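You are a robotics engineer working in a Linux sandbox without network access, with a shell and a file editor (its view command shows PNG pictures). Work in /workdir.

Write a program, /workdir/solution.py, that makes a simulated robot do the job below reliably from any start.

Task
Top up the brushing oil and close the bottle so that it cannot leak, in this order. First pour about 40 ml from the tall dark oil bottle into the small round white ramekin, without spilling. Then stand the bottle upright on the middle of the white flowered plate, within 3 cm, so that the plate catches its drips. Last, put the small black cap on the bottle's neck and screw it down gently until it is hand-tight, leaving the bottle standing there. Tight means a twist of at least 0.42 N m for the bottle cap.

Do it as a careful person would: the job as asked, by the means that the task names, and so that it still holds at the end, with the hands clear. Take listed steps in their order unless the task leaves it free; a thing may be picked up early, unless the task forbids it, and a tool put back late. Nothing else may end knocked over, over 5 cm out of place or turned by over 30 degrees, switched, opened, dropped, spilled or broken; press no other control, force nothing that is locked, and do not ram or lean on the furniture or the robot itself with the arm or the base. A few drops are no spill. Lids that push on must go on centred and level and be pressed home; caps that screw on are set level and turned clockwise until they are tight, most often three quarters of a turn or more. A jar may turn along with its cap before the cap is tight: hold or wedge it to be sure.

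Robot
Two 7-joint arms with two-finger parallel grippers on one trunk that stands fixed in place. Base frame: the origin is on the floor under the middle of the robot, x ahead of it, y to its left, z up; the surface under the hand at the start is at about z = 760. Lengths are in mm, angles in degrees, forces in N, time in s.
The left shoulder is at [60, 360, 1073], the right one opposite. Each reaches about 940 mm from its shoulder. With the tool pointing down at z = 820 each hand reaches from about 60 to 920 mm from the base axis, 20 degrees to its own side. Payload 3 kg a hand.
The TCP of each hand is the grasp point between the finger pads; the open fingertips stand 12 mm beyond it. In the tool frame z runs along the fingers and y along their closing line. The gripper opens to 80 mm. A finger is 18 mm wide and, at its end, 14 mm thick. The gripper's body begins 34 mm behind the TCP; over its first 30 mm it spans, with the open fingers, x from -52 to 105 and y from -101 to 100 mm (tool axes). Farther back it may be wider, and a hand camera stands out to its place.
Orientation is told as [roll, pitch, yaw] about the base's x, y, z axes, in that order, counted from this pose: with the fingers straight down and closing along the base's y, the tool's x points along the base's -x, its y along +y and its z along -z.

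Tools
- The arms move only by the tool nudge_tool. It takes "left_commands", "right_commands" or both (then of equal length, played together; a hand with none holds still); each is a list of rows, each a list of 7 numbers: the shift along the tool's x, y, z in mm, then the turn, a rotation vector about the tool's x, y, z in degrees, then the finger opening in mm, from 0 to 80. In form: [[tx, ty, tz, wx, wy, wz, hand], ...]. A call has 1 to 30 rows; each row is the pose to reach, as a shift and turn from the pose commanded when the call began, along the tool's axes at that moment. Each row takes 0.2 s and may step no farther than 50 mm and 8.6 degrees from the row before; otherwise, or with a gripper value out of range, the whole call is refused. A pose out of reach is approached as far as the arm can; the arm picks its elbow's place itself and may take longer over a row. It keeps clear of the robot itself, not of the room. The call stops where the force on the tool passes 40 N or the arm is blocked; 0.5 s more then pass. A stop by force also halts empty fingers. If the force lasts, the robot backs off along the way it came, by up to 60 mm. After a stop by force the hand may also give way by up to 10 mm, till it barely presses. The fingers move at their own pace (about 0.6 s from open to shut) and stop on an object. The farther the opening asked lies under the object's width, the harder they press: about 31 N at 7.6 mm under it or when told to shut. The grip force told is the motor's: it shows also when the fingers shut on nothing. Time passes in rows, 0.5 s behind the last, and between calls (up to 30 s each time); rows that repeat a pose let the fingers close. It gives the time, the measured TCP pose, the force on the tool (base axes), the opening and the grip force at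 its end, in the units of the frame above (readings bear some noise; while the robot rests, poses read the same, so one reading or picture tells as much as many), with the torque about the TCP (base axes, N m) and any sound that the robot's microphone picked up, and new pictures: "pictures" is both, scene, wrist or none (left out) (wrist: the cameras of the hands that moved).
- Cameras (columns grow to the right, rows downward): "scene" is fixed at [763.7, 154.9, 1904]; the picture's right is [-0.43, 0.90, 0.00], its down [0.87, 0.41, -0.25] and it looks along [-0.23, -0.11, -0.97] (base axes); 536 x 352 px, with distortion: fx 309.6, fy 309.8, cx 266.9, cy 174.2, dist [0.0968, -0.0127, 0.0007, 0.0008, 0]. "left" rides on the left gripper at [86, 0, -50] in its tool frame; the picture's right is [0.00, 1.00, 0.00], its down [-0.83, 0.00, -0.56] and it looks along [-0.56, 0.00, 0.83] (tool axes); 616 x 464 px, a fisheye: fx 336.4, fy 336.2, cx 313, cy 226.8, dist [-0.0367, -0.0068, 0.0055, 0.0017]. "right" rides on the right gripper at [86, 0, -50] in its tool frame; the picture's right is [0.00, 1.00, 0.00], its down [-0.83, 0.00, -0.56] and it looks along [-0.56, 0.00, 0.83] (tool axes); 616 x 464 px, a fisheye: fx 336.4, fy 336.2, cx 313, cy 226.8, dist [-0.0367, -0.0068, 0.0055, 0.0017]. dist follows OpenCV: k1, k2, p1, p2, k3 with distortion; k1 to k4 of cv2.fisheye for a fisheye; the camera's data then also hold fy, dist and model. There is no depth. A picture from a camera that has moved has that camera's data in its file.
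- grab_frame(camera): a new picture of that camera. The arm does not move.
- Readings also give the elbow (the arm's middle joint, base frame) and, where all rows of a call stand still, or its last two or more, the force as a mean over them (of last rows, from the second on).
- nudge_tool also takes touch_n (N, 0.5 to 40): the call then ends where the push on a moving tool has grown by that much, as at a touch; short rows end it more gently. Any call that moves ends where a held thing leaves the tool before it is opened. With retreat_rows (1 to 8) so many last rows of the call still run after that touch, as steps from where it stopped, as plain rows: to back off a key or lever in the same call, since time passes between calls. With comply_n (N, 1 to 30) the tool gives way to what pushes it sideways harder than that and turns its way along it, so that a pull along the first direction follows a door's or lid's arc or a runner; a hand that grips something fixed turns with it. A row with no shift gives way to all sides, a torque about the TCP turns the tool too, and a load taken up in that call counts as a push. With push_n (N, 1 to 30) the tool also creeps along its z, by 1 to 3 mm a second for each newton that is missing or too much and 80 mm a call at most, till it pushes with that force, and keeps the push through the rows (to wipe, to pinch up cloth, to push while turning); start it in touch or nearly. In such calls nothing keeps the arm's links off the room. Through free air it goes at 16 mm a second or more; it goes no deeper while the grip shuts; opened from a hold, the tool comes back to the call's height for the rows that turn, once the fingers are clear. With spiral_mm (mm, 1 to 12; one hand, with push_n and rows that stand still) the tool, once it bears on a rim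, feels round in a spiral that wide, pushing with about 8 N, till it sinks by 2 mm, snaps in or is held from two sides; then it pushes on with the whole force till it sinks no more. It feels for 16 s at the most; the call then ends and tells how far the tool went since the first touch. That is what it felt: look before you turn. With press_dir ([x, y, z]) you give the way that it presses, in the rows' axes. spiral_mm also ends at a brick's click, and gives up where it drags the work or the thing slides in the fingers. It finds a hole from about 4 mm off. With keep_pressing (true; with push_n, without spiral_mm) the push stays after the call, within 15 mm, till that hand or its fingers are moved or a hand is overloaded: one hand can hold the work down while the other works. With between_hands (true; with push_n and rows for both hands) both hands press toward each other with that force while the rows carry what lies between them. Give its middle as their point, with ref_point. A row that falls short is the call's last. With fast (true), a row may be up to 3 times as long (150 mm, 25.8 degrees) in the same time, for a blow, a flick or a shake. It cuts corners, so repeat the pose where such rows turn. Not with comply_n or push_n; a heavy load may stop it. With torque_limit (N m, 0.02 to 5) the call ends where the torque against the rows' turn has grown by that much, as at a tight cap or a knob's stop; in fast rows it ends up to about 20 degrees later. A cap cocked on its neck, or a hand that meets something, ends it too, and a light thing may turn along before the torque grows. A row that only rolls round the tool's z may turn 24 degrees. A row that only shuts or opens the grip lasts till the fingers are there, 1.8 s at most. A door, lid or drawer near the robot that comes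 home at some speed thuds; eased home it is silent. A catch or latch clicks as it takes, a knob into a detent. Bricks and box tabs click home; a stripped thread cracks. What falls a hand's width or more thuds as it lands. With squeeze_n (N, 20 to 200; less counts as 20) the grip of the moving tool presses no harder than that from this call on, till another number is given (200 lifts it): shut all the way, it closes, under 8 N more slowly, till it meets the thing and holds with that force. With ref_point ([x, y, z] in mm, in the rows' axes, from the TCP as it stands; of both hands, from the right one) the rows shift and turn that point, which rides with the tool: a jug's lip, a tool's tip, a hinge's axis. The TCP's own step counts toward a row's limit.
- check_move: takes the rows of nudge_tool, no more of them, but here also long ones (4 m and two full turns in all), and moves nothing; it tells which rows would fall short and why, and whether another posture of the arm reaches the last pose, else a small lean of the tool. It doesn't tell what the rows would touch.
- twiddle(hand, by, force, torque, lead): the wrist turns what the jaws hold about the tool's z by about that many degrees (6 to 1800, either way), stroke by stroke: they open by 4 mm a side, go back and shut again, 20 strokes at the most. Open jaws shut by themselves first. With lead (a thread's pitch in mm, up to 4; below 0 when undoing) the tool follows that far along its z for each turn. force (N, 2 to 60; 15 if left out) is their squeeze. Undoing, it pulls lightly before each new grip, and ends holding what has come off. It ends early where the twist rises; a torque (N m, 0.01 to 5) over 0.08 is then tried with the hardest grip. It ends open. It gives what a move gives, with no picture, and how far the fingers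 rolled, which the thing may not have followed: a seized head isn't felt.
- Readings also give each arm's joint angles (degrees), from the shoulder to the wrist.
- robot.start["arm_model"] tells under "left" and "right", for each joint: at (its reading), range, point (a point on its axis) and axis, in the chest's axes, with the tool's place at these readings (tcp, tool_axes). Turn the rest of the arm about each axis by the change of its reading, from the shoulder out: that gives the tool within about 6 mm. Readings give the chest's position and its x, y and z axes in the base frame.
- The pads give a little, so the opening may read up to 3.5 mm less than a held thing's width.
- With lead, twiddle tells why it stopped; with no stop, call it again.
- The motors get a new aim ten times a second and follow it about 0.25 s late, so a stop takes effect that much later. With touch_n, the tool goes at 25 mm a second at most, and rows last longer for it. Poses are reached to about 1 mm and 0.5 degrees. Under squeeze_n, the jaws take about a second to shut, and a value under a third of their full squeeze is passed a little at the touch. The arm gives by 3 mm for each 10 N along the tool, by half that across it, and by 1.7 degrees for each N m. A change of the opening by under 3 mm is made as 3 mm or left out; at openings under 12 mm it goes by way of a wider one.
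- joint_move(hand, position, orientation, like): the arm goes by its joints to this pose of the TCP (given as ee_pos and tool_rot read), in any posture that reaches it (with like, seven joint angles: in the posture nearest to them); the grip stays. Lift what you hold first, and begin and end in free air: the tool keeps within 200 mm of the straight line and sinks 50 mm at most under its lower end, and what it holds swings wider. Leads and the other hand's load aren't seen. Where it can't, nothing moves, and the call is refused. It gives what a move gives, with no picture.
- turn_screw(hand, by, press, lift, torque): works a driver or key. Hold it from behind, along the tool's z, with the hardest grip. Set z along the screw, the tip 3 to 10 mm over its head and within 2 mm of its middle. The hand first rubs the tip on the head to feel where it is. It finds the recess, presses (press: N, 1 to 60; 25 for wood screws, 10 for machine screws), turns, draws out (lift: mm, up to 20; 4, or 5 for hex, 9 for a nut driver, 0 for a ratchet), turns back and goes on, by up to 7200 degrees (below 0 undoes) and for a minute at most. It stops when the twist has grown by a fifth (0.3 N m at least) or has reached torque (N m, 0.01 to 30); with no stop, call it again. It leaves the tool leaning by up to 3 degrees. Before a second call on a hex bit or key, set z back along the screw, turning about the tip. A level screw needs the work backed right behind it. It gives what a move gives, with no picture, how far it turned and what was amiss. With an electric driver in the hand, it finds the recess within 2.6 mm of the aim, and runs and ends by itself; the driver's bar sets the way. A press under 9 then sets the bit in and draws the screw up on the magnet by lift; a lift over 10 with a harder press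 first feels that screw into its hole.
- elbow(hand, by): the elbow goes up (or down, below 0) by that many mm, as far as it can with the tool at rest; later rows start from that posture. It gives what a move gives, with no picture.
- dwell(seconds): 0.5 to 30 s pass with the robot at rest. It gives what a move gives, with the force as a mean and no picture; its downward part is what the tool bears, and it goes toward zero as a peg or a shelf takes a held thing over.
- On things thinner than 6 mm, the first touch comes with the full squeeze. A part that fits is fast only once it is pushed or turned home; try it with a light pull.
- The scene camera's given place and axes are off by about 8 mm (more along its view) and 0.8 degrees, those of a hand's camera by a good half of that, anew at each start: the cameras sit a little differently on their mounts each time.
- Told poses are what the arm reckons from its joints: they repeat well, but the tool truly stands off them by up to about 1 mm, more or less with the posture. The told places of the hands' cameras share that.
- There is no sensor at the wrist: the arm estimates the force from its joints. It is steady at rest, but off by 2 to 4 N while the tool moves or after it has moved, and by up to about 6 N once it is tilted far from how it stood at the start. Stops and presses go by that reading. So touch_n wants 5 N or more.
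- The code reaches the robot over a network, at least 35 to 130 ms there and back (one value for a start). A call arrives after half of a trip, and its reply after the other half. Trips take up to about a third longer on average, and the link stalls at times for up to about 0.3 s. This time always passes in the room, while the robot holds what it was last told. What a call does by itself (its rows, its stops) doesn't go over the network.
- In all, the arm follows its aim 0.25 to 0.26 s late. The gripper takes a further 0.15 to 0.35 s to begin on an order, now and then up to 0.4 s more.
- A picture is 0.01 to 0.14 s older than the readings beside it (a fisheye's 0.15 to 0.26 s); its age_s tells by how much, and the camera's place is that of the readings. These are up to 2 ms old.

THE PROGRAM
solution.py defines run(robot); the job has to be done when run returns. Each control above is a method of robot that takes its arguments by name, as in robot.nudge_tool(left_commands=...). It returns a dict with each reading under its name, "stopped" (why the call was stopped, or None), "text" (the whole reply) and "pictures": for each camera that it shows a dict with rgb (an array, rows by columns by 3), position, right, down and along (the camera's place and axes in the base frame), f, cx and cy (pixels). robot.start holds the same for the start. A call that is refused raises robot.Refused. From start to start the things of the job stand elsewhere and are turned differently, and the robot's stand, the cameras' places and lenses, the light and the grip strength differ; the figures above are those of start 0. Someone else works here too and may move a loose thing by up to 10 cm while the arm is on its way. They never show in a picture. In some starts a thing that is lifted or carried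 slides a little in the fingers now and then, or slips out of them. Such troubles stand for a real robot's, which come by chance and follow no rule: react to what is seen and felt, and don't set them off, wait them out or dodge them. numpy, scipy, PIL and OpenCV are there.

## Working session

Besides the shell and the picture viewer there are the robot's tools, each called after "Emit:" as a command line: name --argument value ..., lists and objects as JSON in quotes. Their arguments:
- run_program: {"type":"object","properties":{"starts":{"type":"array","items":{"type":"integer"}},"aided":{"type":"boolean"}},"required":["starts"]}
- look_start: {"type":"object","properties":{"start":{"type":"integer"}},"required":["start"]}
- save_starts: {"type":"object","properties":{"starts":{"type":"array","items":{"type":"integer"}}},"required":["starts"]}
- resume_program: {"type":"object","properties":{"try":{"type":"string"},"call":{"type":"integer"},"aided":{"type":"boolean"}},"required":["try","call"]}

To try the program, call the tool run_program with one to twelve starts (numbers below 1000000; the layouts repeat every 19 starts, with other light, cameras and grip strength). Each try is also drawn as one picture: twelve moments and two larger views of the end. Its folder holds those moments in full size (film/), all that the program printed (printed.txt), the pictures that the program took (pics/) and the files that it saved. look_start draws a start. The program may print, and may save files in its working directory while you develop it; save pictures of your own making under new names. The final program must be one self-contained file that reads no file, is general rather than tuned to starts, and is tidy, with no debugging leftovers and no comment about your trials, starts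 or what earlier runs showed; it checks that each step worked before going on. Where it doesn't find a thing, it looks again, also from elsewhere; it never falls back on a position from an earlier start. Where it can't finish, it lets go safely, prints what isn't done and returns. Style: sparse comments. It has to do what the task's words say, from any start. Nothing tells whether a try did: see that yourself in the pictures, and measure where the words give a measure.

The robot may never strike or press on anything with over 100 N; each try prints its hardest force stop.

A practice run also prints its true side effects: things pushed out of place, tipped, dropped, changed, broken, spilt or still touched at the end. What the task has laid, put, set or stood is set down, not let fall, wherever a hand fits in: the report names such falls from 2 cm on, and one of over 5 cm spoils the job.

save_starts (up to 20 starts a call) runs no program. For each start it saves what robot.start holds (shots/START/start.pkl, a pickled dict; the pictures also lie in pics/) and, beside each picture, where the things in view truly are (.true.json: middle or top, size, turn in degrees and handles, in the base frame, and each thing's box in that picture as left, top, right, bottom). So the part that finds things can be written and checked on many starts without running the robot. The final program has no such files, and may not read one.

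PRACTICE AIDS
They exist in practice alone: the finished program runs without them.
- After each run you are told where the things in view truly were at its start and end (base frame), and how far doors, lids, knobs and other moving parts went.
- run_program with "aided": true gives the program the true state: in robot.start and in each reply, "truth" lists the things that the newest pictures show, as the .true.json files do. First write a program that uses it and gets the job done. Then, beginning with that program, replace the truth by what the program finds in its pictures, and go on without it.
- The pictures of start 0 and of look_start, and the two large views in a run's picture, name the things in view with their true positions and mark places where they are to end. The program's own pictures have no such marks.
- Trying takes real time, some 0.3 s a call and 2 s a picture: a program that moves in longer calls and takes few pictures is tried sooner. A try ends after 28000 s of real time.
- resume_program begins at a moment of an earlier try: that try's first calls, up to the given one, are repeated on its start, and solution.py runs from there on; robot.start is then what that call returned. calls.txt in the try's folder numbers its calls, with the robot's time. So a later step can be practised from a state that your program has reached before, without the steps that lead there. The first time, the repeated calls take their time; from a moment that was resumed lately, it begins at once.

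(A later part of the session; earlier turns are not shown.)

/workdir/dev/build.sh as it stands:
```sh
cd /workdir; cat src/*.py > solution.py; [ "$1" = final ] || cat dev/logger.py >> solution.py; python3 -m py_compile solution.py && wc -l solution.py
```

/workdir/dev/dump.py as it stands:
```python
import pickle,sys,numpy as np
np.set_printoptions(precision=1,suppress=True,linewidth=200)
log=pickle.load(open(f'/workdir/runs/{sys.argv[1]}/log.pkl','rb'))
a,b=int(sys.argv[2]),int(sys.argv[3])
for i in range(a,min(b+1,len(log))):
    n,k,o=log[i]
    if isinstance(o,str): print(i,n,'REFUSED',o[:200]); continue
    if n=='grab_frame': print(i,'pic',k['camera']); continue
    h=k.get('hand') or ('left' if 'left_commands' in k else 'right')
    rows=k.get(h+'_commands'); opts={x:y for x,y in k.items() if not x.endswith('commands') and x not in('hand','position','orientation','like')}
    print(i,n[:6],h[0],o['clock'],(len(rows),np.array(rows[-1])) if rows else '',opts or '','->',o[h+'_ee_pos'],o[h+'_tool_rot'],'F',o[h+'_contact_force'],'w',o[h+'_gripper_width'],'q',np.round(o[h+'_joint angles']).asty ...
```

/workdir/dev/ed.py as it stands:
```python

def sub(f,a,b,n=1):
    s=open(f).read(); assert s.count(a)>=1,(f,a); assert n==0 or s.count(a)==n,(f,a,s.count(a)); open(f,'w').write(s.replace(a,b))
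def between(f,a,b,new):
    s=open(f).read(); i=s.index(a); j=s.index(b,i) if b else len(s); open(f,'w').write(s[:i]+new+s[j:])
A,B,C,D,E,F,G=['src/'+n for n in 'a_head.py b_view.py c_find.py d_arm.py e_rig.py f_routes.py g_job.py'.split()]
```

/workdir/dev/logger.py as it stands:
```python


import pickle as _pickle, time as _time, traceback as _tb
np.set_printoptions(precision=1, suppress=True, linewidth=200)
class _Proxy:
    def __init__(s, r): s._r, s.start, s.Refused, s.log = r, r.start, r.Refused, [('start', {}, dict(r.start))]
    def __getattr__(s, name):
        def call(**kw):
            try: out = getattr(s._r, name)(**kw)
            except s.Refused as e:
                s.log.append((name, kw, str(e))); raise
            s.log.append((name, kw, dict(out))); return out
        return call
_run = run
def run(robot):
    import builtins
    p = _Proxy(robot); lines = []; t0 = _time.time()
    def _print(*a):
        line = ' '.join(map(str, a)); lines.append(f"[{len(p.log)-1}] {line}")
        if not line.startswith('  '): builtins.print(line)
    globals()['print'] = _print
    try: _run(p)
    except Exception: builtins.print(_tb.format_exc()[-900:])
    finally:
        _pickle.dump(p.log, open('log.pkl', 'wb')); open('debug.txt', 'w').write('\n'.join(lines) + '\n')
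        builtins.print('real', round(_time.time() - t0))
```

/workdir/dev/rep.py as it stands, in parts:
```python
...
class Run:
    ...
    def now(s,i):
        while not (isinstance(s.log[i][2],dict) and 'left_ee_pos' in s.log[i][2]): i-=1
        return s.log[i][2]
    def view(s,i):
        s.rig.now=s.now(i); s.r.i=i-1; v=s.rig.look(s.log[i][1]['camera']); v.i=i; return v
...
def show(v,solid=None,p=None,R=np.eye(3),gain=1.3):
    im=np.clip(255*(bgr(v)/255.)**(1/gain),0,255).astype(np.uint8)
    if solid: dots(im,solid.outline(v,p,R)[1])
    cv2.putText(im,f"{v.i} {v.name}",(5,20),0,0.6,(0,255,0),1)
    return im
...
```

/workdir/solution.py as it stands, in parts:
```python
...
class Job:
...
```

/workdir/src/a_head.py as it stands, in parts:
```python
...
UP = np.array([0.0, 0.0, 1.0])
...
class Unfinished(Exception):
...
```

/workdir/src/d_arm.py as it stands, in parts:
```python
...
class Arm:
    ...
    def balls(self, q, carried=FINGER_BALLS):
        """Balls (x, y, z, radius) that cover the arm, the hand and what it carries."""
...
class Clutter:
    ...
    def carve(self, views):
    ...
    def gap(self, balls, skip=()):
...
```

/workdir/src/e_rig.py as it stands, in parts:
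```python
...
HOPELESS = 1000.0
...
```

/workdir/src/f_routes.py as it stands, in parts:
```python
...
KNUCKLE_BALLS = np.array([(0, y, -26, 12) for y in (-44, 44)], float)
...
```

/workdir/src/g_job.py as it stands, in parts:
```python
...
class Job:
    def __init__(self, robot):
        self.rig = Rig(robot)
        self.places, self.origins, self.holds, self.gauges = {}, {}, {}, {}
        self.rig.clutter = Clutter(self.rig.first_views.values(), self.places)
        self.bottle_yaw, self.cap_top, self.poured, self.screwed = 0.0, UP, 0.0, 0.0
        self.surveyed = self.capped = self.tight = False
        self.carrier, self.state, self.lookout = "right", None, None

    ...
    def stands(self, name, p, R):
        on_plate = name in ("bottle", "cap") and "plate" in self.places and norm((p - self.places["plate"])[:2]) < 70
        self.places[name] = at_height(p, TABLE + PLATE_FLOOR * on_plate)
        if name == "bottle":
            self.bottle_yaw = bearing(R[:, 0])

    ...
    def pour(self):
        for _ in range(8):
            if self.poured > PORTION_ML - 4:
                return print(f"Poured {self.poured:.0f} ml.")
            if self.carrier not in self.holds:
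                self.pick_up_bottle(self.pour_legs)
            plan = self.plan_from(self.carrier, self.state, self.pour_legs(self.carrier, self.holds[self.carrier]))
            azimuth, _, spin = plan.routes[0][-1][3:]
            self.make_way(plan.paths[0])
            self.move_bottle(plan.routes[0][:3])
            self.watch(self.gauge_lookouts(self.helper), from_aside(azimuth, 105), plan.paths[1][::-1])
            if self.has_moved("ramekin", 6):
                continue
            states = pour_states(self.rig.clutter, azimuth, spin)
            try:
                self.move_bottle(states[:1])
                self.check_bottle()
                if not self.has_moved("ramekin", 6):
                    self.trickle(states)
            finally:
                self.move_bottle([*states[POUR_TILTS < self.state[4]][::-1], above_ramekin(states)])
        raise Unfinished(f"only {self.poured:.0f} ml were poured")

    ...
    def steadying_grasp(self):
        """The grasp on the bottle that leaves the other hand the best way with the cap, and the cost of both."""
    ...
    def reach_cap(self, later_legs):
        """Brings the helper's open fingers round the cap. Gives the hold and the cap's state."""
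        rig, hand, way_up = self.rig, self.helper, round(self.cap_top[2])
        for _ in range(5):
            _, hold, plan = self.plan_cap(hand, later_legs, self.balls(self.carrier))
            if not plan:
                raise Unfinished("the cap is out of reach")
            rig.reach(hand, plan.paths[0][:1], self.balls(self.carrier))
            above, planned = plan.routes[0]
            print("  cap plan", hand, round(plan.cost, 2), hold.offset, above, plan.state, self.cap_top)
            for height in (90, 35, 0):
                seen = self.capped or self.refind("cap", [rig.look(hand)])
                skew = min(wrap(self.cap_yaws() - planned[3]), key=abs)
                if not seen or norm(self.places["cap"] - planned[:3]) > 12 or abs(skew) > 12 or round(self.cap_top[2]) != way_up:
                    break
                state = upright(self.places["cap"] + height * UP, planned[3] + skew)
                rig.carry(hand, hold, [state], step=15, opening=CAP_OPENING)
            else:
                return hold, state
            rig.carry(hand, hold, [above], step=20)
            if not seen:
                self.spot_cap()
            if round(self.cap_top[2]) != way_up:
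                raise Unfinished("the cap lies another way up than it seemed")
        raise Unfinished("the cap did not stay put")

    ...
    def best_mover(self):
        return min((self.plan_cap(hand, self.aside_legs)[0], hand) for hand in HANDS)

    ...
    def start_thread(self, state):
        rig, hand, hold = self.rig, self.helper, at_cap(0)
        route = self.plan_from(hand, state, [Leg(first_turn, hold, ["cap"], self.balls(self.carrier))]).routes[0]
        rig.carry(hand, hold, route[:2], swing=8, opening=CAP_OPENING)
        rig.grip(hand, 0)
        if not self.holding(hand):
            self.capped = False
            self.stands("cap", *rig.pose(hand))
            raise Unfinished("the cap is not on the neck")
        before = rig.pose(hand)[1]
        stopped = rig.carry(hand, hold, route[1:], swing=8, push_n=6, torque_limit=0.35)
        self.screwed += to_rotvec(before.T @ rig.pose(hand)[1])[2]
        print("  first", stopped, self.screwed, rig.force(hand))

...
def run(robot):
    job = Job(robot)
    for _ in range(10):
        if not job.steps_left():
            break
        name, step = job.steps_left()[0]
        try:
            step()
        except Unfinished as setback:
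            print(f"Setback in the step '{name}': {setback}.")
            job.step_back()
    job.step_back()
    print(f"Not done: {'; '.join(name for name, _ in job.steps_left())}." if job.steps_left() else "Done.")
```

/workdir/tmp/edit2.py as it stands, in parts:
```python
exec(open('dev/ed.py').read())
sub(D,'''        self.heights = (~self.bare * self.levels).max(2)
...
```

```bash
cd /workdir && export OMP_NUM_THREADS=1 OPENBLAS_NUM_THREADS=1 && python3 - <<'EOF'
exec(open('dev/ed.py').read())
sub(G,"self.surveyed = self.capped = self.tight = False","self.surveyed = self.cap_barred = self.capped = self.tight = False")
sub(G,'''            if not plan:
                raise Unfinished("the cap is out of reach")''','''            self.cap_barred = not plan
            if not plan:
                raise Unfinished("the cap is out of reach")''')
sub(G,'''        for _ in range(8):
            if self.cap_top[2] > 0.5:
                grasp, cost = self.steadying_grasp()
                if cost < 4.5 or self.capped:
                    return grasp
''','''        for moves in range(8):
            if self.cap_top[2] > 0.5:
                grasp, cost = self.steadying_grasp()
                awkward = self.cap_barred or cost > 3.5 + 2 * moves
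                if self.capped or not awkward or self.best_mover()[0] >= HOPELESS:
                    return grasp
''')
sub(G,'''            self.capped = False
            self.stands("cap"''','''            self.capped, self.cap_top = False, UP
            self.stands("cap"''')
sub(G,'''    for _ in range(10):
        if not job''','''    for _ in range(14):
        if not job''')
EOF
sed -n '/^\[2[3-9][0-9]\]/p' runs/019_start13/debug.txt | cut -c1-170; python3 dev/dump.py 019_start13 241 268 | cut -c1-220
```

```text
[231]   note plate (array([ 410.1, -138.5]), 0.87, 53)
[235]   cap plan right 2.53 [ 0.   0.  18.3] [ 850.5   31.4  960.  -140.     0.     0. ] [ 411.3 -137.9 1061.  -210.     0.     0. ]
[236]   note cap (array([851.8,  27.7]), 1.0, 62)
[238]   note cap (array([850.9,  28.4]), 1.0, 64)
[240]   note cap (array([851.6,  28.5]), 0.97, 63)
[244]   cap held [-0.7  1.6 -0.1] 1.0 21 32.4
[244]   plan 2 2 1.56 [ 411.3 -137.9 1061.  -109.9    0.     0. ]
[246]   cap held [ 4.7 -0.  -7.4] 1.0 24 32.4
[246] Setback in the step 'screw the cap on': the cap would not go onto the neck.
[246]   plan 2 1 0.81 [ 851.6   28.5  760.  -139.9    0.     0. ]
[248]   set down cap stopped in row 19 (right hand): the held thing left the tool; the commanded pose is now th [ 851.7   28.1 1075.5]
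[266]   note cap (array([840.7,  13. ]), 0.73, 35)
[266]   steady option left -78.44155613150531 0.19 1.09 2.6
[266]   steady option right 101.55844386849469 0.06 1.27 3.01
[266]   steady option right -78.44155613150531 0.11 1.27 5.32
[266]   grasp left 188.0 [ 411.3 -137.9  918.   -78.4    0.     0. ] 0.19
[280]   note bottle (array([ 409.9, -137.6,  -74.7]), 0.81, 311)
[283]   note bottle (array([ 409.8, -137.3,  -76.8]), 0.8, 357)
[286]   note bottle (array([ 410.1, -137.3,  -74.6]), 0.85, 338)
[289]   note bottle (array([ 409.9, -137.1,  -75.1]), 0.89, 291)
[291]   note bottle (array([ 410.7, -137.4,  -78.6]), 0.87, 176)
[293]   note plate (array([ 410.2, -138.2]), 0.87, 53)
[297]   cap plan right 1.95 [ 0.   0.  17.8] [ 840.7   13.   960.  -140.     0.     0. ] [ 410.7 -137.4 1061.  -210.     0.     0. ]
[298]   note cap (array([840.3,   9.7]), 0.81, 50)
241 nudge_ r 299.9 (5, array([-22.1,   0.4,  27.2,  -0. ,   0. ,  -0. ,  54. ]))  -> [851.6, 28.2, 777.8] [-0.1, 40.0, -140.3] F [0.3, -2.7, 2.3] w 54.0 q [   6   91   48   41  -54   23 -183] 
242 nudge_ r 301.9 (4, array([0., 0., 0., 0., 0., 0., 0.]))  -> [851.6, 28.4, 777.9] [-0.1, 40.0, -140.0] F [-1.3, -1.1, 1.1] w 32.4 q [   6   91   48   41  -53   23 -184] 
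243 nudge_ r 305.1 (13, array([ 128.6,    0. , -153.2,    0. ,    0. ,   -0. ,    0. ]))  -> [851.4, 28.4, 978.4] [-0.1, 40.0, -140.0] F [-1.2, -0.9, 0.6] w 32.4 q [  -4   69   54   59  -54   33 -176] 
244 pic right
245 nudge_ r 311.4 (27, array([-237.7, -157.3, -409.5,   19.2,   -0. ,  -23. ,    0. ]))  -> [409.5, -137.2, 1138.5] [0.1, 39.8, -109.8] F [0.9, 0.3, 0.9] w 32.4 q [ -95   69  124  155  -46   44 -188] 
246 pic right
247 nudge_ r 317.8 (28, array([243.5, 360.1, 192.6, -19.2,   0.2,  23.1,   0. ]))  -> [853.2, 32.1, 1148.3] [-0.2, 40.0, -140.0] F [-1.4, 0.2, 0.1] w 32.4 q [   2   62   59   42  -47   52 -183] 
248 nudge_ r 322.0 (30, array([-48.1,   0.2,  57.4,   0. ,   0. ,   0. ,   0. ])) {'touch_n': 6} -> [853.8, 31.9, 1101.3] [-0.2, 40.0, -140.0] F [-0.9, -0.8, 2.2] w 0.0 q [  -1   63   58   50  -48   46 -181] stopped in r
249 nudge_ r 324.0 (4, array([ 0.,  0.,  0.,  0.,  0.,  0., 54.]))  -> [853.9, 31.8, 1101.2] [-0.2, 40.0, -140.0] F [-0.9, -0.8, 2.4] w 54.0 q [  -1   63   58   50  -48   46 -181] 
250 nudge_ l 326.0 (4, array([ 0.,  0.,  0.,  0.,  0.,  0., 80.]))  -> [408.9, -133.5, 953.1] [-165.2, 90.0, -62.1] F [-0.4, 1.6, -5.4] w 80.0 q [ 34  18  12 137 146  67  11] 
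251 nudge_ l 328.6 (10, array([ 60.,   0., -90.,   0.,   0.,   0.,  80.]))  -> [388.3, -45.4, 1012.8] [-168.2, 90.0, -65.1] F [-2.1, 1.1, -6.3] w 80.0 q [ 29  -2  11 153 139  68  19] 
252 joint_ r 330.1   -> [744.0, 103.7, 1226.0] [4.8, 38.9, -140.2] F [2.2, -2.0, 0.6] w 54.0 q [   1   44   57   63  -49   52 -164] 
253 joint_ r 331.7   -> [705.0, 55.3, 1205.6] [-8.3, 28.0, -179.9] F [-0.5, -1.1, -0.8] w 54.0 q [   1   30   46   75  -37   58 -131] 
254 joint_ r 333.3   -> [669.8, -28.8, 1193.5] [-11.9, 17.9, 138.9] F [0.4, -1.0, 0.6] w 54.0 q [  1  17  36  87 -26  65 -98] 
255 joint_ r 334.9   -> [623.2, -129.5, 1192.2] [-11.4, 9.5, 95.0] F [-0.4, 0.6, 1.0] w 54.0 q [ -4   4  31  99 -16  71 -65] 
256 joint_ r 336.4   -> [557.0, -222.9, 1197.5] [-6.4, 3.2, 48.7] F [2.0, -1.3, 0.9] w 54.0 q [ -1  -9  18 110  -4  78 -32] 
257 joint_ r 337.7   -> [504.1, -248.7, 1201.2] [-4.6, 0.4, 24.0] F [1.3, -0.2, 0.2] w 54.0 q [  1 -19  13 120   0  79 -11] 
258 joint_ r 339.0   -> [449.6, -270.3, 1196.5] [-0.1, -0.3, 0.0] F [0.7, 0.0, -1.0] w 54.0 q [  5 -29   6 129   3  80  10] 
259 joint_ l 340.6   -> [475.5, -7.4, 1229.6] [-112.6, 61.2, -14.2] F [-1.1, 3.7, -6.3] w 80.0 q [ 15 -14  10 139 119  73  22] 
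260 joint_ l 342.1   -> [453.1, -16.0, 1244.2] [-80.2, 48.4, -4.2] F [-1.1, 3.6, -4.4] w 80.0 q [ 13 -13  10 129  91  78  24] 
261 joint_ l 343.6   -> [452.5, 14.6, 1238.9] [-52.7, 34.8, 1.5] F [-0.1, 1.2, -1.3] w 80.0 q [ 11 -12  10 119  63  83  25] 
262 joint_ l 345.2   -> [480.0, 81.8, 1239.2] [-27.2, 20.3, 6.6] F [-0.4, 1.8, -0.6] w 80.0 q [  8 -10  11 109  35  87  27] 
263 joint_ l 346.8   -> [475.8, 95.4, 1278.5] [-0.2, 0.2, 0.2] F [-0.6, 3.1, -1.9] w 80.0 q [ 24 -11   8 100   2  91  31] 
264 joint_ r 349.6   -> [559.1, -212.5, 1184.2] [21.8, 5.6, -16.4] F [0.2, -1.7, 1.5] w 54.0 q [  6 -11   3 117  24  71  19] 
265 joint_ r 351.0   -> [678.0, -194.2, 1152.6] [37.6, 19.8, -35.3] F [-2.2, -0.9, -0.2] w 54.0 q [  4   7   1 105  46  62  28] 
266 pic right
267 joint_ r 358.0   -> [662.8, -184.2, 1153.7] [37.3, 2.1, -5.8] F [-0.5, 0.0, 0.6] w 54.0 q [  4   8   3 102  40  68  -1] 
268 joint_ r 359.5   -> [646.0, -179.2, 1154.1] [30.8, -11.9, 25.2] F [1.0, 2.7, -0.7] w 54.0 q [ 11   8  -4 100  35  74 -31] 
```

```bash
cd /workdir && cat > dev/e32.py <<'EOF'
_init = Job.__init__
def _new(s, robot):
    _init(s, robot); s.poured = 40.0
Job.__init__ = _new
EOF
sh dev/build.sh; cat dev/e32.py >> solution.py; grep -n "^26[1-5]" runs/019_start13/calls.txt | cut -c1-150
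```

```text
1713 solution.py
261:261 343.6 s joint_move
262:262 345.2 s joint_move
263:263 346.8 s joint_move
264:264 349.6 s joint_move
265:265 351.0 s joint_move
```

Emit:
resume_program --try "019_start13" --call 263 --aided true

```text
start 13: the program ran to its end; ended at 666 s after 154 calls; force stops 0; side effects: mozzarella was pushed out of place; mozzarella was pushed out of place; mozzarella was pushed out of place; mozzarella was pushed out of place; mozzarella was pushed out of place; mozzarella was pushed out of place; picture: runs/022_start13/film.png
truly, at the start (base frame, mm): olive oil bottle middle [757.0, -46.0, 913.0], turned 48.0 degrees; oil dish middle [322.0, -341.0, 783.0], turned 40.0 degrees; plate top [409.0, -137.0, 765.0], turned -84.0 degrees; basil sprig middle [462.0, -222.0, 786.0], turned -92.0 degrees; mozzarella piece middle [632.0, -344.0, 794.0], turned -80.0 degrees
truly, at the end (base frame, mm): olive oil bottle middle [409.0, -137.0, 918.0], turned 10.0 degrees; oil dish middle [322.0, -341.0, 783.0], turned 40.0 degrees; bottle cap middle [409.0, -137.0, 1066.0], turned 173.0 degrees; basil sprig middle [462.0, -225.0, 785.0], turned -90.0 degrees
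The cap is tight at 0.60 N m after 341 degrees.
The bottle stands 1 mm from the plate's middle.
Done.
real 769
```

```bash
cd /workdir && cut -c1-200 runs/022_start13/debug.txt; ls runs/022_start13 runs/022_start13/film; cat runs/019_start13/printed.txt
```

```text
[14]   note bottle (array([ 412.9, -137.2,   15.4]), 0.74, 1035)
[14]   note plate (array([ 414. , -138.4]), 0.79, 362)
[14]   note ramekin (array([ 328.7, -341.3]), 0.75, 267)
[14]   note bottle (array([ 412. , -137.6,   10.8]), 0.8, 1130)
[14]   note plate (array([ 411.9, -139.2]), 0.84, 382)
[14]   note ramekin (array([ 326.6, -342. ]), 0.81, 292)
[14]   note bottle (array([ 411.8, -137.7,   10.6]), 0.79, 1098)
[14]   note plate (array([ 411.6, -139.2]), 0.85, 389)
[14]   note ramekin (array([ 326.3, -342. ]), 0.82, 293)
[14]   hollow 0.43 604
[14]   note cap (array([838. ,  11.7]), 0.79, 204)
[14]   note mill (array([820.7, 140.5]), 0.76, 629)
[14]   free cap 0.6735292573151295
[22]   note cap (array([836.1,  11.8]), 1.0, 67)
[30]   cap plan right 2.09 [ 0.   0.  18.8] [ 836.1   11.8  960.  -150.     0.     0. ] [ 632.8  -84.9  794.9 -150.   -78.     0. ] [-0. -0. -1.]
[31]   note cap (array([838.9,   8.5]), 0.9, 55)
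[33]   note cap (array([838.3,   9. ]), 1.0, 62)
[35]   note cap (array([837.9,   8.9]), 0.78, 49)
[36]   plan 2 1 1.63 [ 632.8  -84.9  794.9 -150.   -78.     0. ]
[39]   set down cap False [633.3 -83.7 795.4]
[46]   hollow 0.33 263
[46]   note cap (array([621.3, -93.8]), 0.76, 50)
[48]   cap plan right 1.61 [ 0.   0.  16.5] [621.3 -93.8 960.  140.    0.    0. ] [ 577.3 -244.2  793.1   60.    78.     0. ] [-0. -0. -1.]
[49]   note cap (array([619.2, -92.2]), 1.0, 68)
[51]   note cap (array([618.7, -92. ]), 1.0, 69)
[53]   note cap (array([618.5, -92.6]), 0.99, 69)
[54]   plan 2 1 1.27 [ 577.3 -244.2  793.1   60.    78.     0. ]
[58]   set down cap stopped in row 4 (right hand): the force on the tool changed by as much as was asked; the  [ 577.9 -242.2  814. ]
[64]   hollow 0.59 262
[64]   note cap (array([ 574.2, -257.3]), 0.99, 66)
[69]   cap plan right 1.85 [ 0.   0.  16.5] [ 574.2 -257.3  960.     0.     0.     0. ] [ 577.3 -244.2  793.1   60.    78.     0. ] [-0. -0. -1.]
[70]   note cap (array([ 576.6, -260.8]), 1.0, 64)
[72]   note cap (array([ 576.6, -260.7]), 1.0, 68)
[74]   note cap (array([ 576.3, -260.5]), 1.0, 68)
[75]   plan 2 1 1.23 [ 577.3 -244.2  793.1   60.    78.     0. ]
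[79]   set down cap stopped in row 3 (right hand): the force on the tool changed by as much as was asked; the  [ 577.4 -242.3  815.1]
[85]   hollow 0.0 251
[85]   note cap (array([ 601.6, -204.9]), 1.0, 62)
[85]   steady option left -79.38778756051636 0.16 0.74 1.95
[85]   grasp left 188.0 [ 411.8 -137.7  918.   -79.4    0.     0. ] 0.16
[99]   note bottle (array([ 408.6, -137. ]), 0.84, 330)
[102]   note bottle (array([ 408.8, -136.6]), 0.78, 353)
[105]   note bottle (array([ 408.6, -136.8]), 0.86, 346)
[108]   note bottle (array([ 408.7, -136.7]), 0.85, 284)
[110]   note bottle (array([ 407.7, -136.5]), 0.77, 163)
[112]   note plate (array([ 406.4, -136.4]), 0.85, 53)
[115]   cap plan right 1.66 [ 0.   0.  16.5] [ 601.6 -204.9  960.   170.     0.     0. ] [ 408.8 -136.3 1061.    50.     0.     0. ] [0. 0. 1.]
[116]   hollow -0.01 297
[116]   note cap (array([ 597.6, -202.7]), 1.0, 63)
[118]   hollow -0.05 191
[118]   note cap (array([ 598.5, -203.9]), 1.0, 66)
[120]   hollow 0.06 140
[120]   note cap (array([ 598.7, -204.1]), 0.87, 58)
[121]   plan 2 2 1.26 [ 408.8 -136.3 1061.    70.     0.     0. ]
[126]   seat -0.09987677113281279 -0.09987677113281279 [ 0.4 -1.8 -1. ] [ 0.2  0.4 -0.1]
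[127]   plan 2 1 0.69 [ 408.8 -136.3 1061.    50.     0.     0. ]
[130]   first False 100.19834112967762 [ 0.4 -2.6  8.4]
[131]   twiddle the twist at the wrist rose to the torque asked for 341.1983411296776 [ 409.2 -136.2 1072. ]
[132] The cap is tight at 0.60 N m after 341 degrees.
[142]   note bottle (array([ 406. , -137.4]), 0.63, 136)
[142] The bottle stands 1 mm from the plate's middle.
[154] Done.
runs/022_start13:
calls.txt
debug.txt
film
film.png
log.pkl
pics
printed.txt
solution.py

runs/022_start13/film:
00_0s.png
01_44s.png
02_79s.png
03_111s.png
04_140s.png
05_176s.png
06_217s.png
07_269s.png
08_335s.png
09_447s.png
10_554s.png
11_666s.png
Poured 41 ml.
The bottle stands 1 mm from the plate's middle.
Setback in the step 'screw the cap on': the cap would not go onto the neck.
Setback in the step 'screw the cap on': the cap would not go onto the neck.
Setback in the step 'screw the cap on': the cap would not go onto the neck.
Setback in the step 'screw the cap on': the left arm was stopped: stopped (left hand): the force on the tool passed its limit at 51 N (the readings are from after the stop); the commanded pose is now the measured one.
Setback in the step 'screw the cap on': the cap was not found.
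Setback in the step 'screw the cap on': the cap was not found.
Setback in the step 'screw the cap on': the bottle was not found.
Not done: screw the cap on.
real 1688
```

View /workdir/runs/022_start13/film.png

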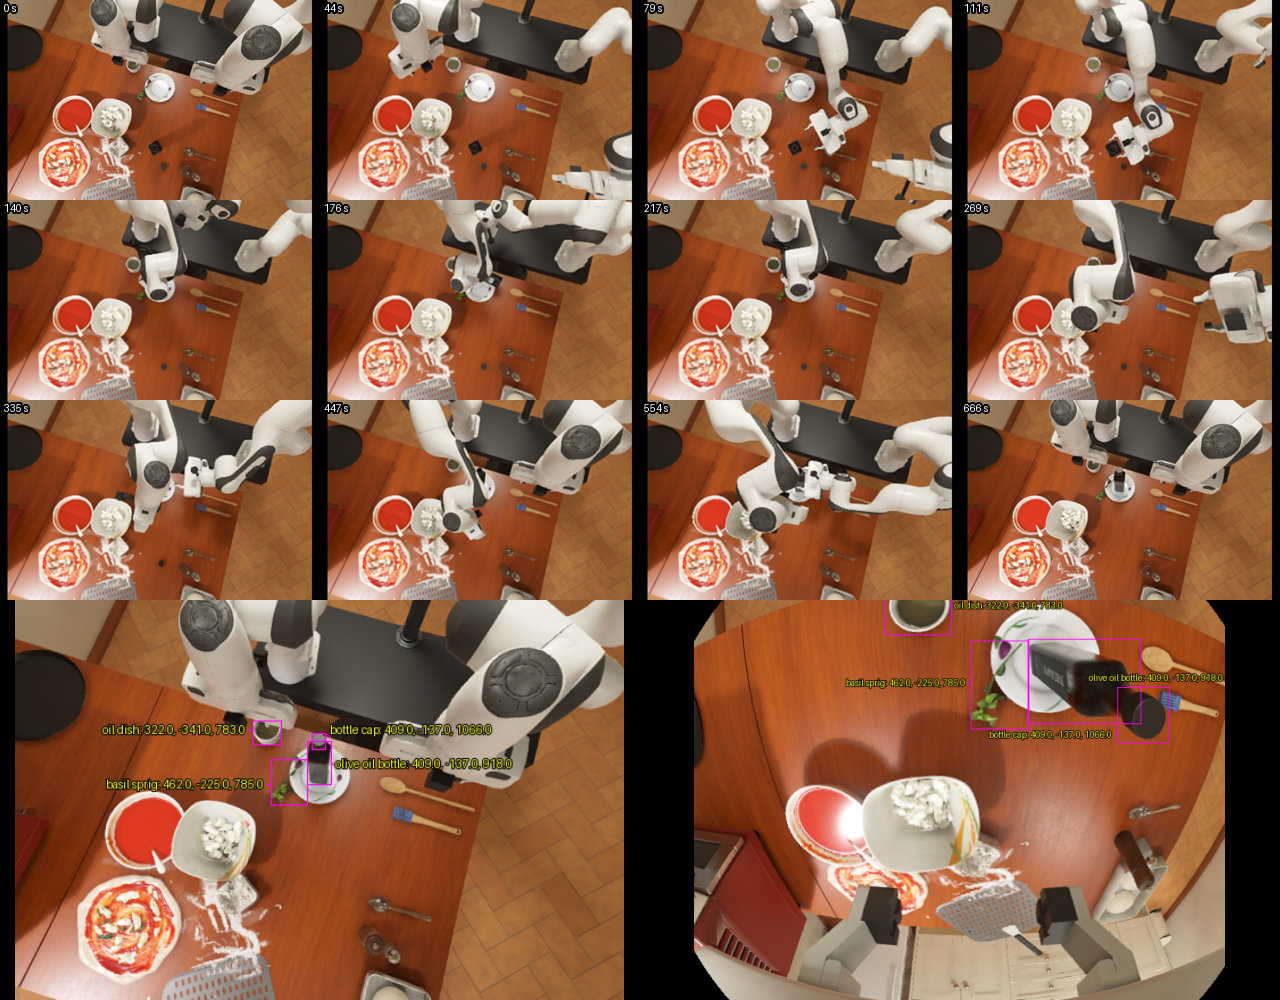

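```bash
cd /workdir && export OMP_NUM_THREADS=1 OPENBLAS_NUM_THREADS=1 && python3 dev/dump.py 022_start13 54 60 | cut -c1-250; python3 dev/dump.py 022_start13 76 81 | cut -c1-250; cat > dev/t39.py <<'EOF'
exec(open('dev/rep.py').read())
import builtins
print=lambda *a:None
r=Run('022_start13'); rig=r.rig; c=rig.clutter
for i in (22,46): c.carve([r.view(i)])
rig.now=r.now(58); B=rig.balls('right',KNUCKLE_BALLS)
for b in B: builtins.print(b.round(),c.gap(b[None,None],['cap']).round())
S=8
im=cv2.resize(cv2.applyColorMap(np.clip(c.heights*2.3,0,255).astype(np.uint8),cv2.COLORMAP_JET),None,fx=S,fy=S,interpolation=cv2.INTER_NEAREST)
for b in B[5:]: cv2.circle(im,(int((b[1]+755)*S/10),int((b[0]-95)*S/10)),int(b[3]*S/10),(255,255,255),1)
ims=[show(r.view(i)) for i in (46,64,85)]
cv2.imwrite('tmp/x.png',np.vstack([np.hstack([im[100:564,100:716],ims[0]]),np.hstack(ims[1:])]))
EOF
python3 dev/t39.py
```

```text
54 nudge_ r 453.3 (5, array([11. ,  0.5, 33.2, -0. ,  0. ,  0. , 54. ]))  -> [618.1, -92.3, 776.4] [0.1, -18.0, 139.8] F [2.1, -0.1, -0.8] w 53.6 q [  -8   48   33  103  -13   45 -112] 
55 nudge_ r 455.3 (4, array([0., 0., 0., 0., 0., 0., 0.]))  -> [618.2, -92.7, 776.8] [-0.1, -18.2, 140.2] F [-0.3, -2.6, -1.1] w 32.8 q [  -9   48   34  103  -13   45 -113] 
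56 nudge_ r 461.9 (30, array([   2.3,  126.7, -197.3,  -30.7,   64.2,   79.9,    0. ]))  -> [585.4, -230.2, 963.2] [0.5, 60.0, 60.4] F [1.9, 1.5, -2.7] w 32.8 q [ 13  38  17  86 -37 113 -25] 
57 nudge_ r 463.9 (7, array([-123.8,    0. ,   71.5,    0. ,   -0. ,   -0. ,    0. ]))  -> [586.1, -230.5, 821.4] [-0.1, 60.0, 59.9] F [-0.4, 0.5, 3.5] w 32.8 q [ 14  52  15  84 -38 103 -19] 
58 nudge_ r 465.4 (10, array([-21.6,   0. ,  12.4,   0. ,   0. ,   0. ,   0. ])) {'touch_n': 6} -> [586.0, -228.2, 817.5] [-0.6, 59.9, 59.4] F [1.5, 2.0, 6.2] w 32.8 q [ 14  52  14  84 -38 102 -18] stopped in row 4 (right hand): the force on the tool
59 nudge_ r 467.4 (4, array([ 0.,  0.,  0.,  0.,  0.,  0., 54.]))  -> [586.0, -226.5, 819.0] [-1.5, 59.9, 58.7] F [-0.1, 0.6, 5.9] w 53.2 q [ 15  52  14  83 -38 103 -18] 
60 nudge_ r 469.4 (7, array([ 77.9,  -0.5, -45.1,   0. ,   0. ,   0. ,  54. ]))  -> [586.3, -230.5, 906.1] [0.0, 60.0, 60.0] F [1.2, -0.1, -1.9] w 53.6 q [ 14  43  15  86 -37 108 -22] 
76 nudge_ r 497.5 (4, array([0., 0., 0., 0., 0., 0., 0.]))  -> [576.2, -260.5, 776.5] [-0.1, -18.0, 0.0] F [0.1, -1.7, 0.2] w 32.8 q [-13  32  15 130 -82   8  79] 
77 nudge_ r 504.1 (30, array([-31.1,  30.3, -66.2,  23.1,  70.3, -60.2,   0. ]))  -> [585.7, -229.8, 849.1] [-0.3, 59.8, 59.7] F [0.8, 0.7, -1.3] w 32.4 q [ -1  55  37  84 -50 112 -12] 
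78 nudge_ r 505.3 (3, array([-24.8,  -0. ,  14.3,   0. ,   0. ,   0. ,   0. ]))  -> [585.7, -228.7, 820.7] [-0.6, 59.7, 59.8] F [1.3, 4.9, 1.7] w 32.4 q [ -1  58  37  83 -52 111 -11] 
79 nudge_ r 506.5 (10, array([-20.8,   0.1,  12.2,   0. ,   0. ,   0. ,   0. ])) {'touch_n': 6} -> [585.3, -228.2, 818.6] [-0.9, 59.6, 59.8] F [1.9, 3.6, -0.3] w 32.4 q [ -1  58  36  83 -52 111 -11] stopped in row 3 (right hand): the force on the too
80 nudge_ r 508.3 (4, array([ 0.,  0.,  0.,  0.,  0.,  0., 54.]))  -> [585.5, -228.3, 819.9] [-0.3, 60.0, 60.2] F [-0.1, 4.9, 0.8] w 54.4 q [ -1  58  36  82 -52 111 -11] 
81 nudge_ r 510.3 (7, array([ 77.6,  -0.7, -45.5,   0. ,   0. ,   0. ,  54. ]))  -> [586.2, -230.3, 908.9] [-0.2, 59.9, 59.5] F [3.6, 0.7, -1.1] w 54.4 q [ -2  49  38  84 -48 116 -15] 
[ 254. -310. 1227.   68.] [200.]
[ 181. -329. 1169.   68.] [232.]
[ 364. -311. 1193.   62.] [142.]
[ 325. -221. 1212.   62.] [114.]
[ 435. -231. 1222.   62.] [109.]
[ 476. -202. 1173.   62.] [65.]
[ 497. -166. 1126.   62.] [30.]
[ 492. -108. 1070.   45.] [24.]
[ 520.  -77. 1025.   45.] [47.]
[577. -52. 973.  62.] [88.]
[630. -96. 993.  52.] [134.]
[692. -45. 940.  47.] [133.]
[672. -79. 917.  47.] [110.]
[ 653. -113.  895.   47.] [88.]
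[ 635. -143.  875.   47.] [68.]
[ 677. -216.  851.   35.] [15.]
[ 645. -198.  850.   35.] [39.]
[ 614. -180.  850.   35.] [55.]
[ 583. -161.  850.   35.] [55.]
[ 552. -143.  850.   35.] [50.]
[ 622. -166.  827.   28.] [39.]
[ 606. -193.  905.   22.] [86.]
[ 590. -221.  935.   34.] [81.]
[ 635. -232.  830.   12.] [34.]
[ 559. -187.  830.   12.] [54.]
```

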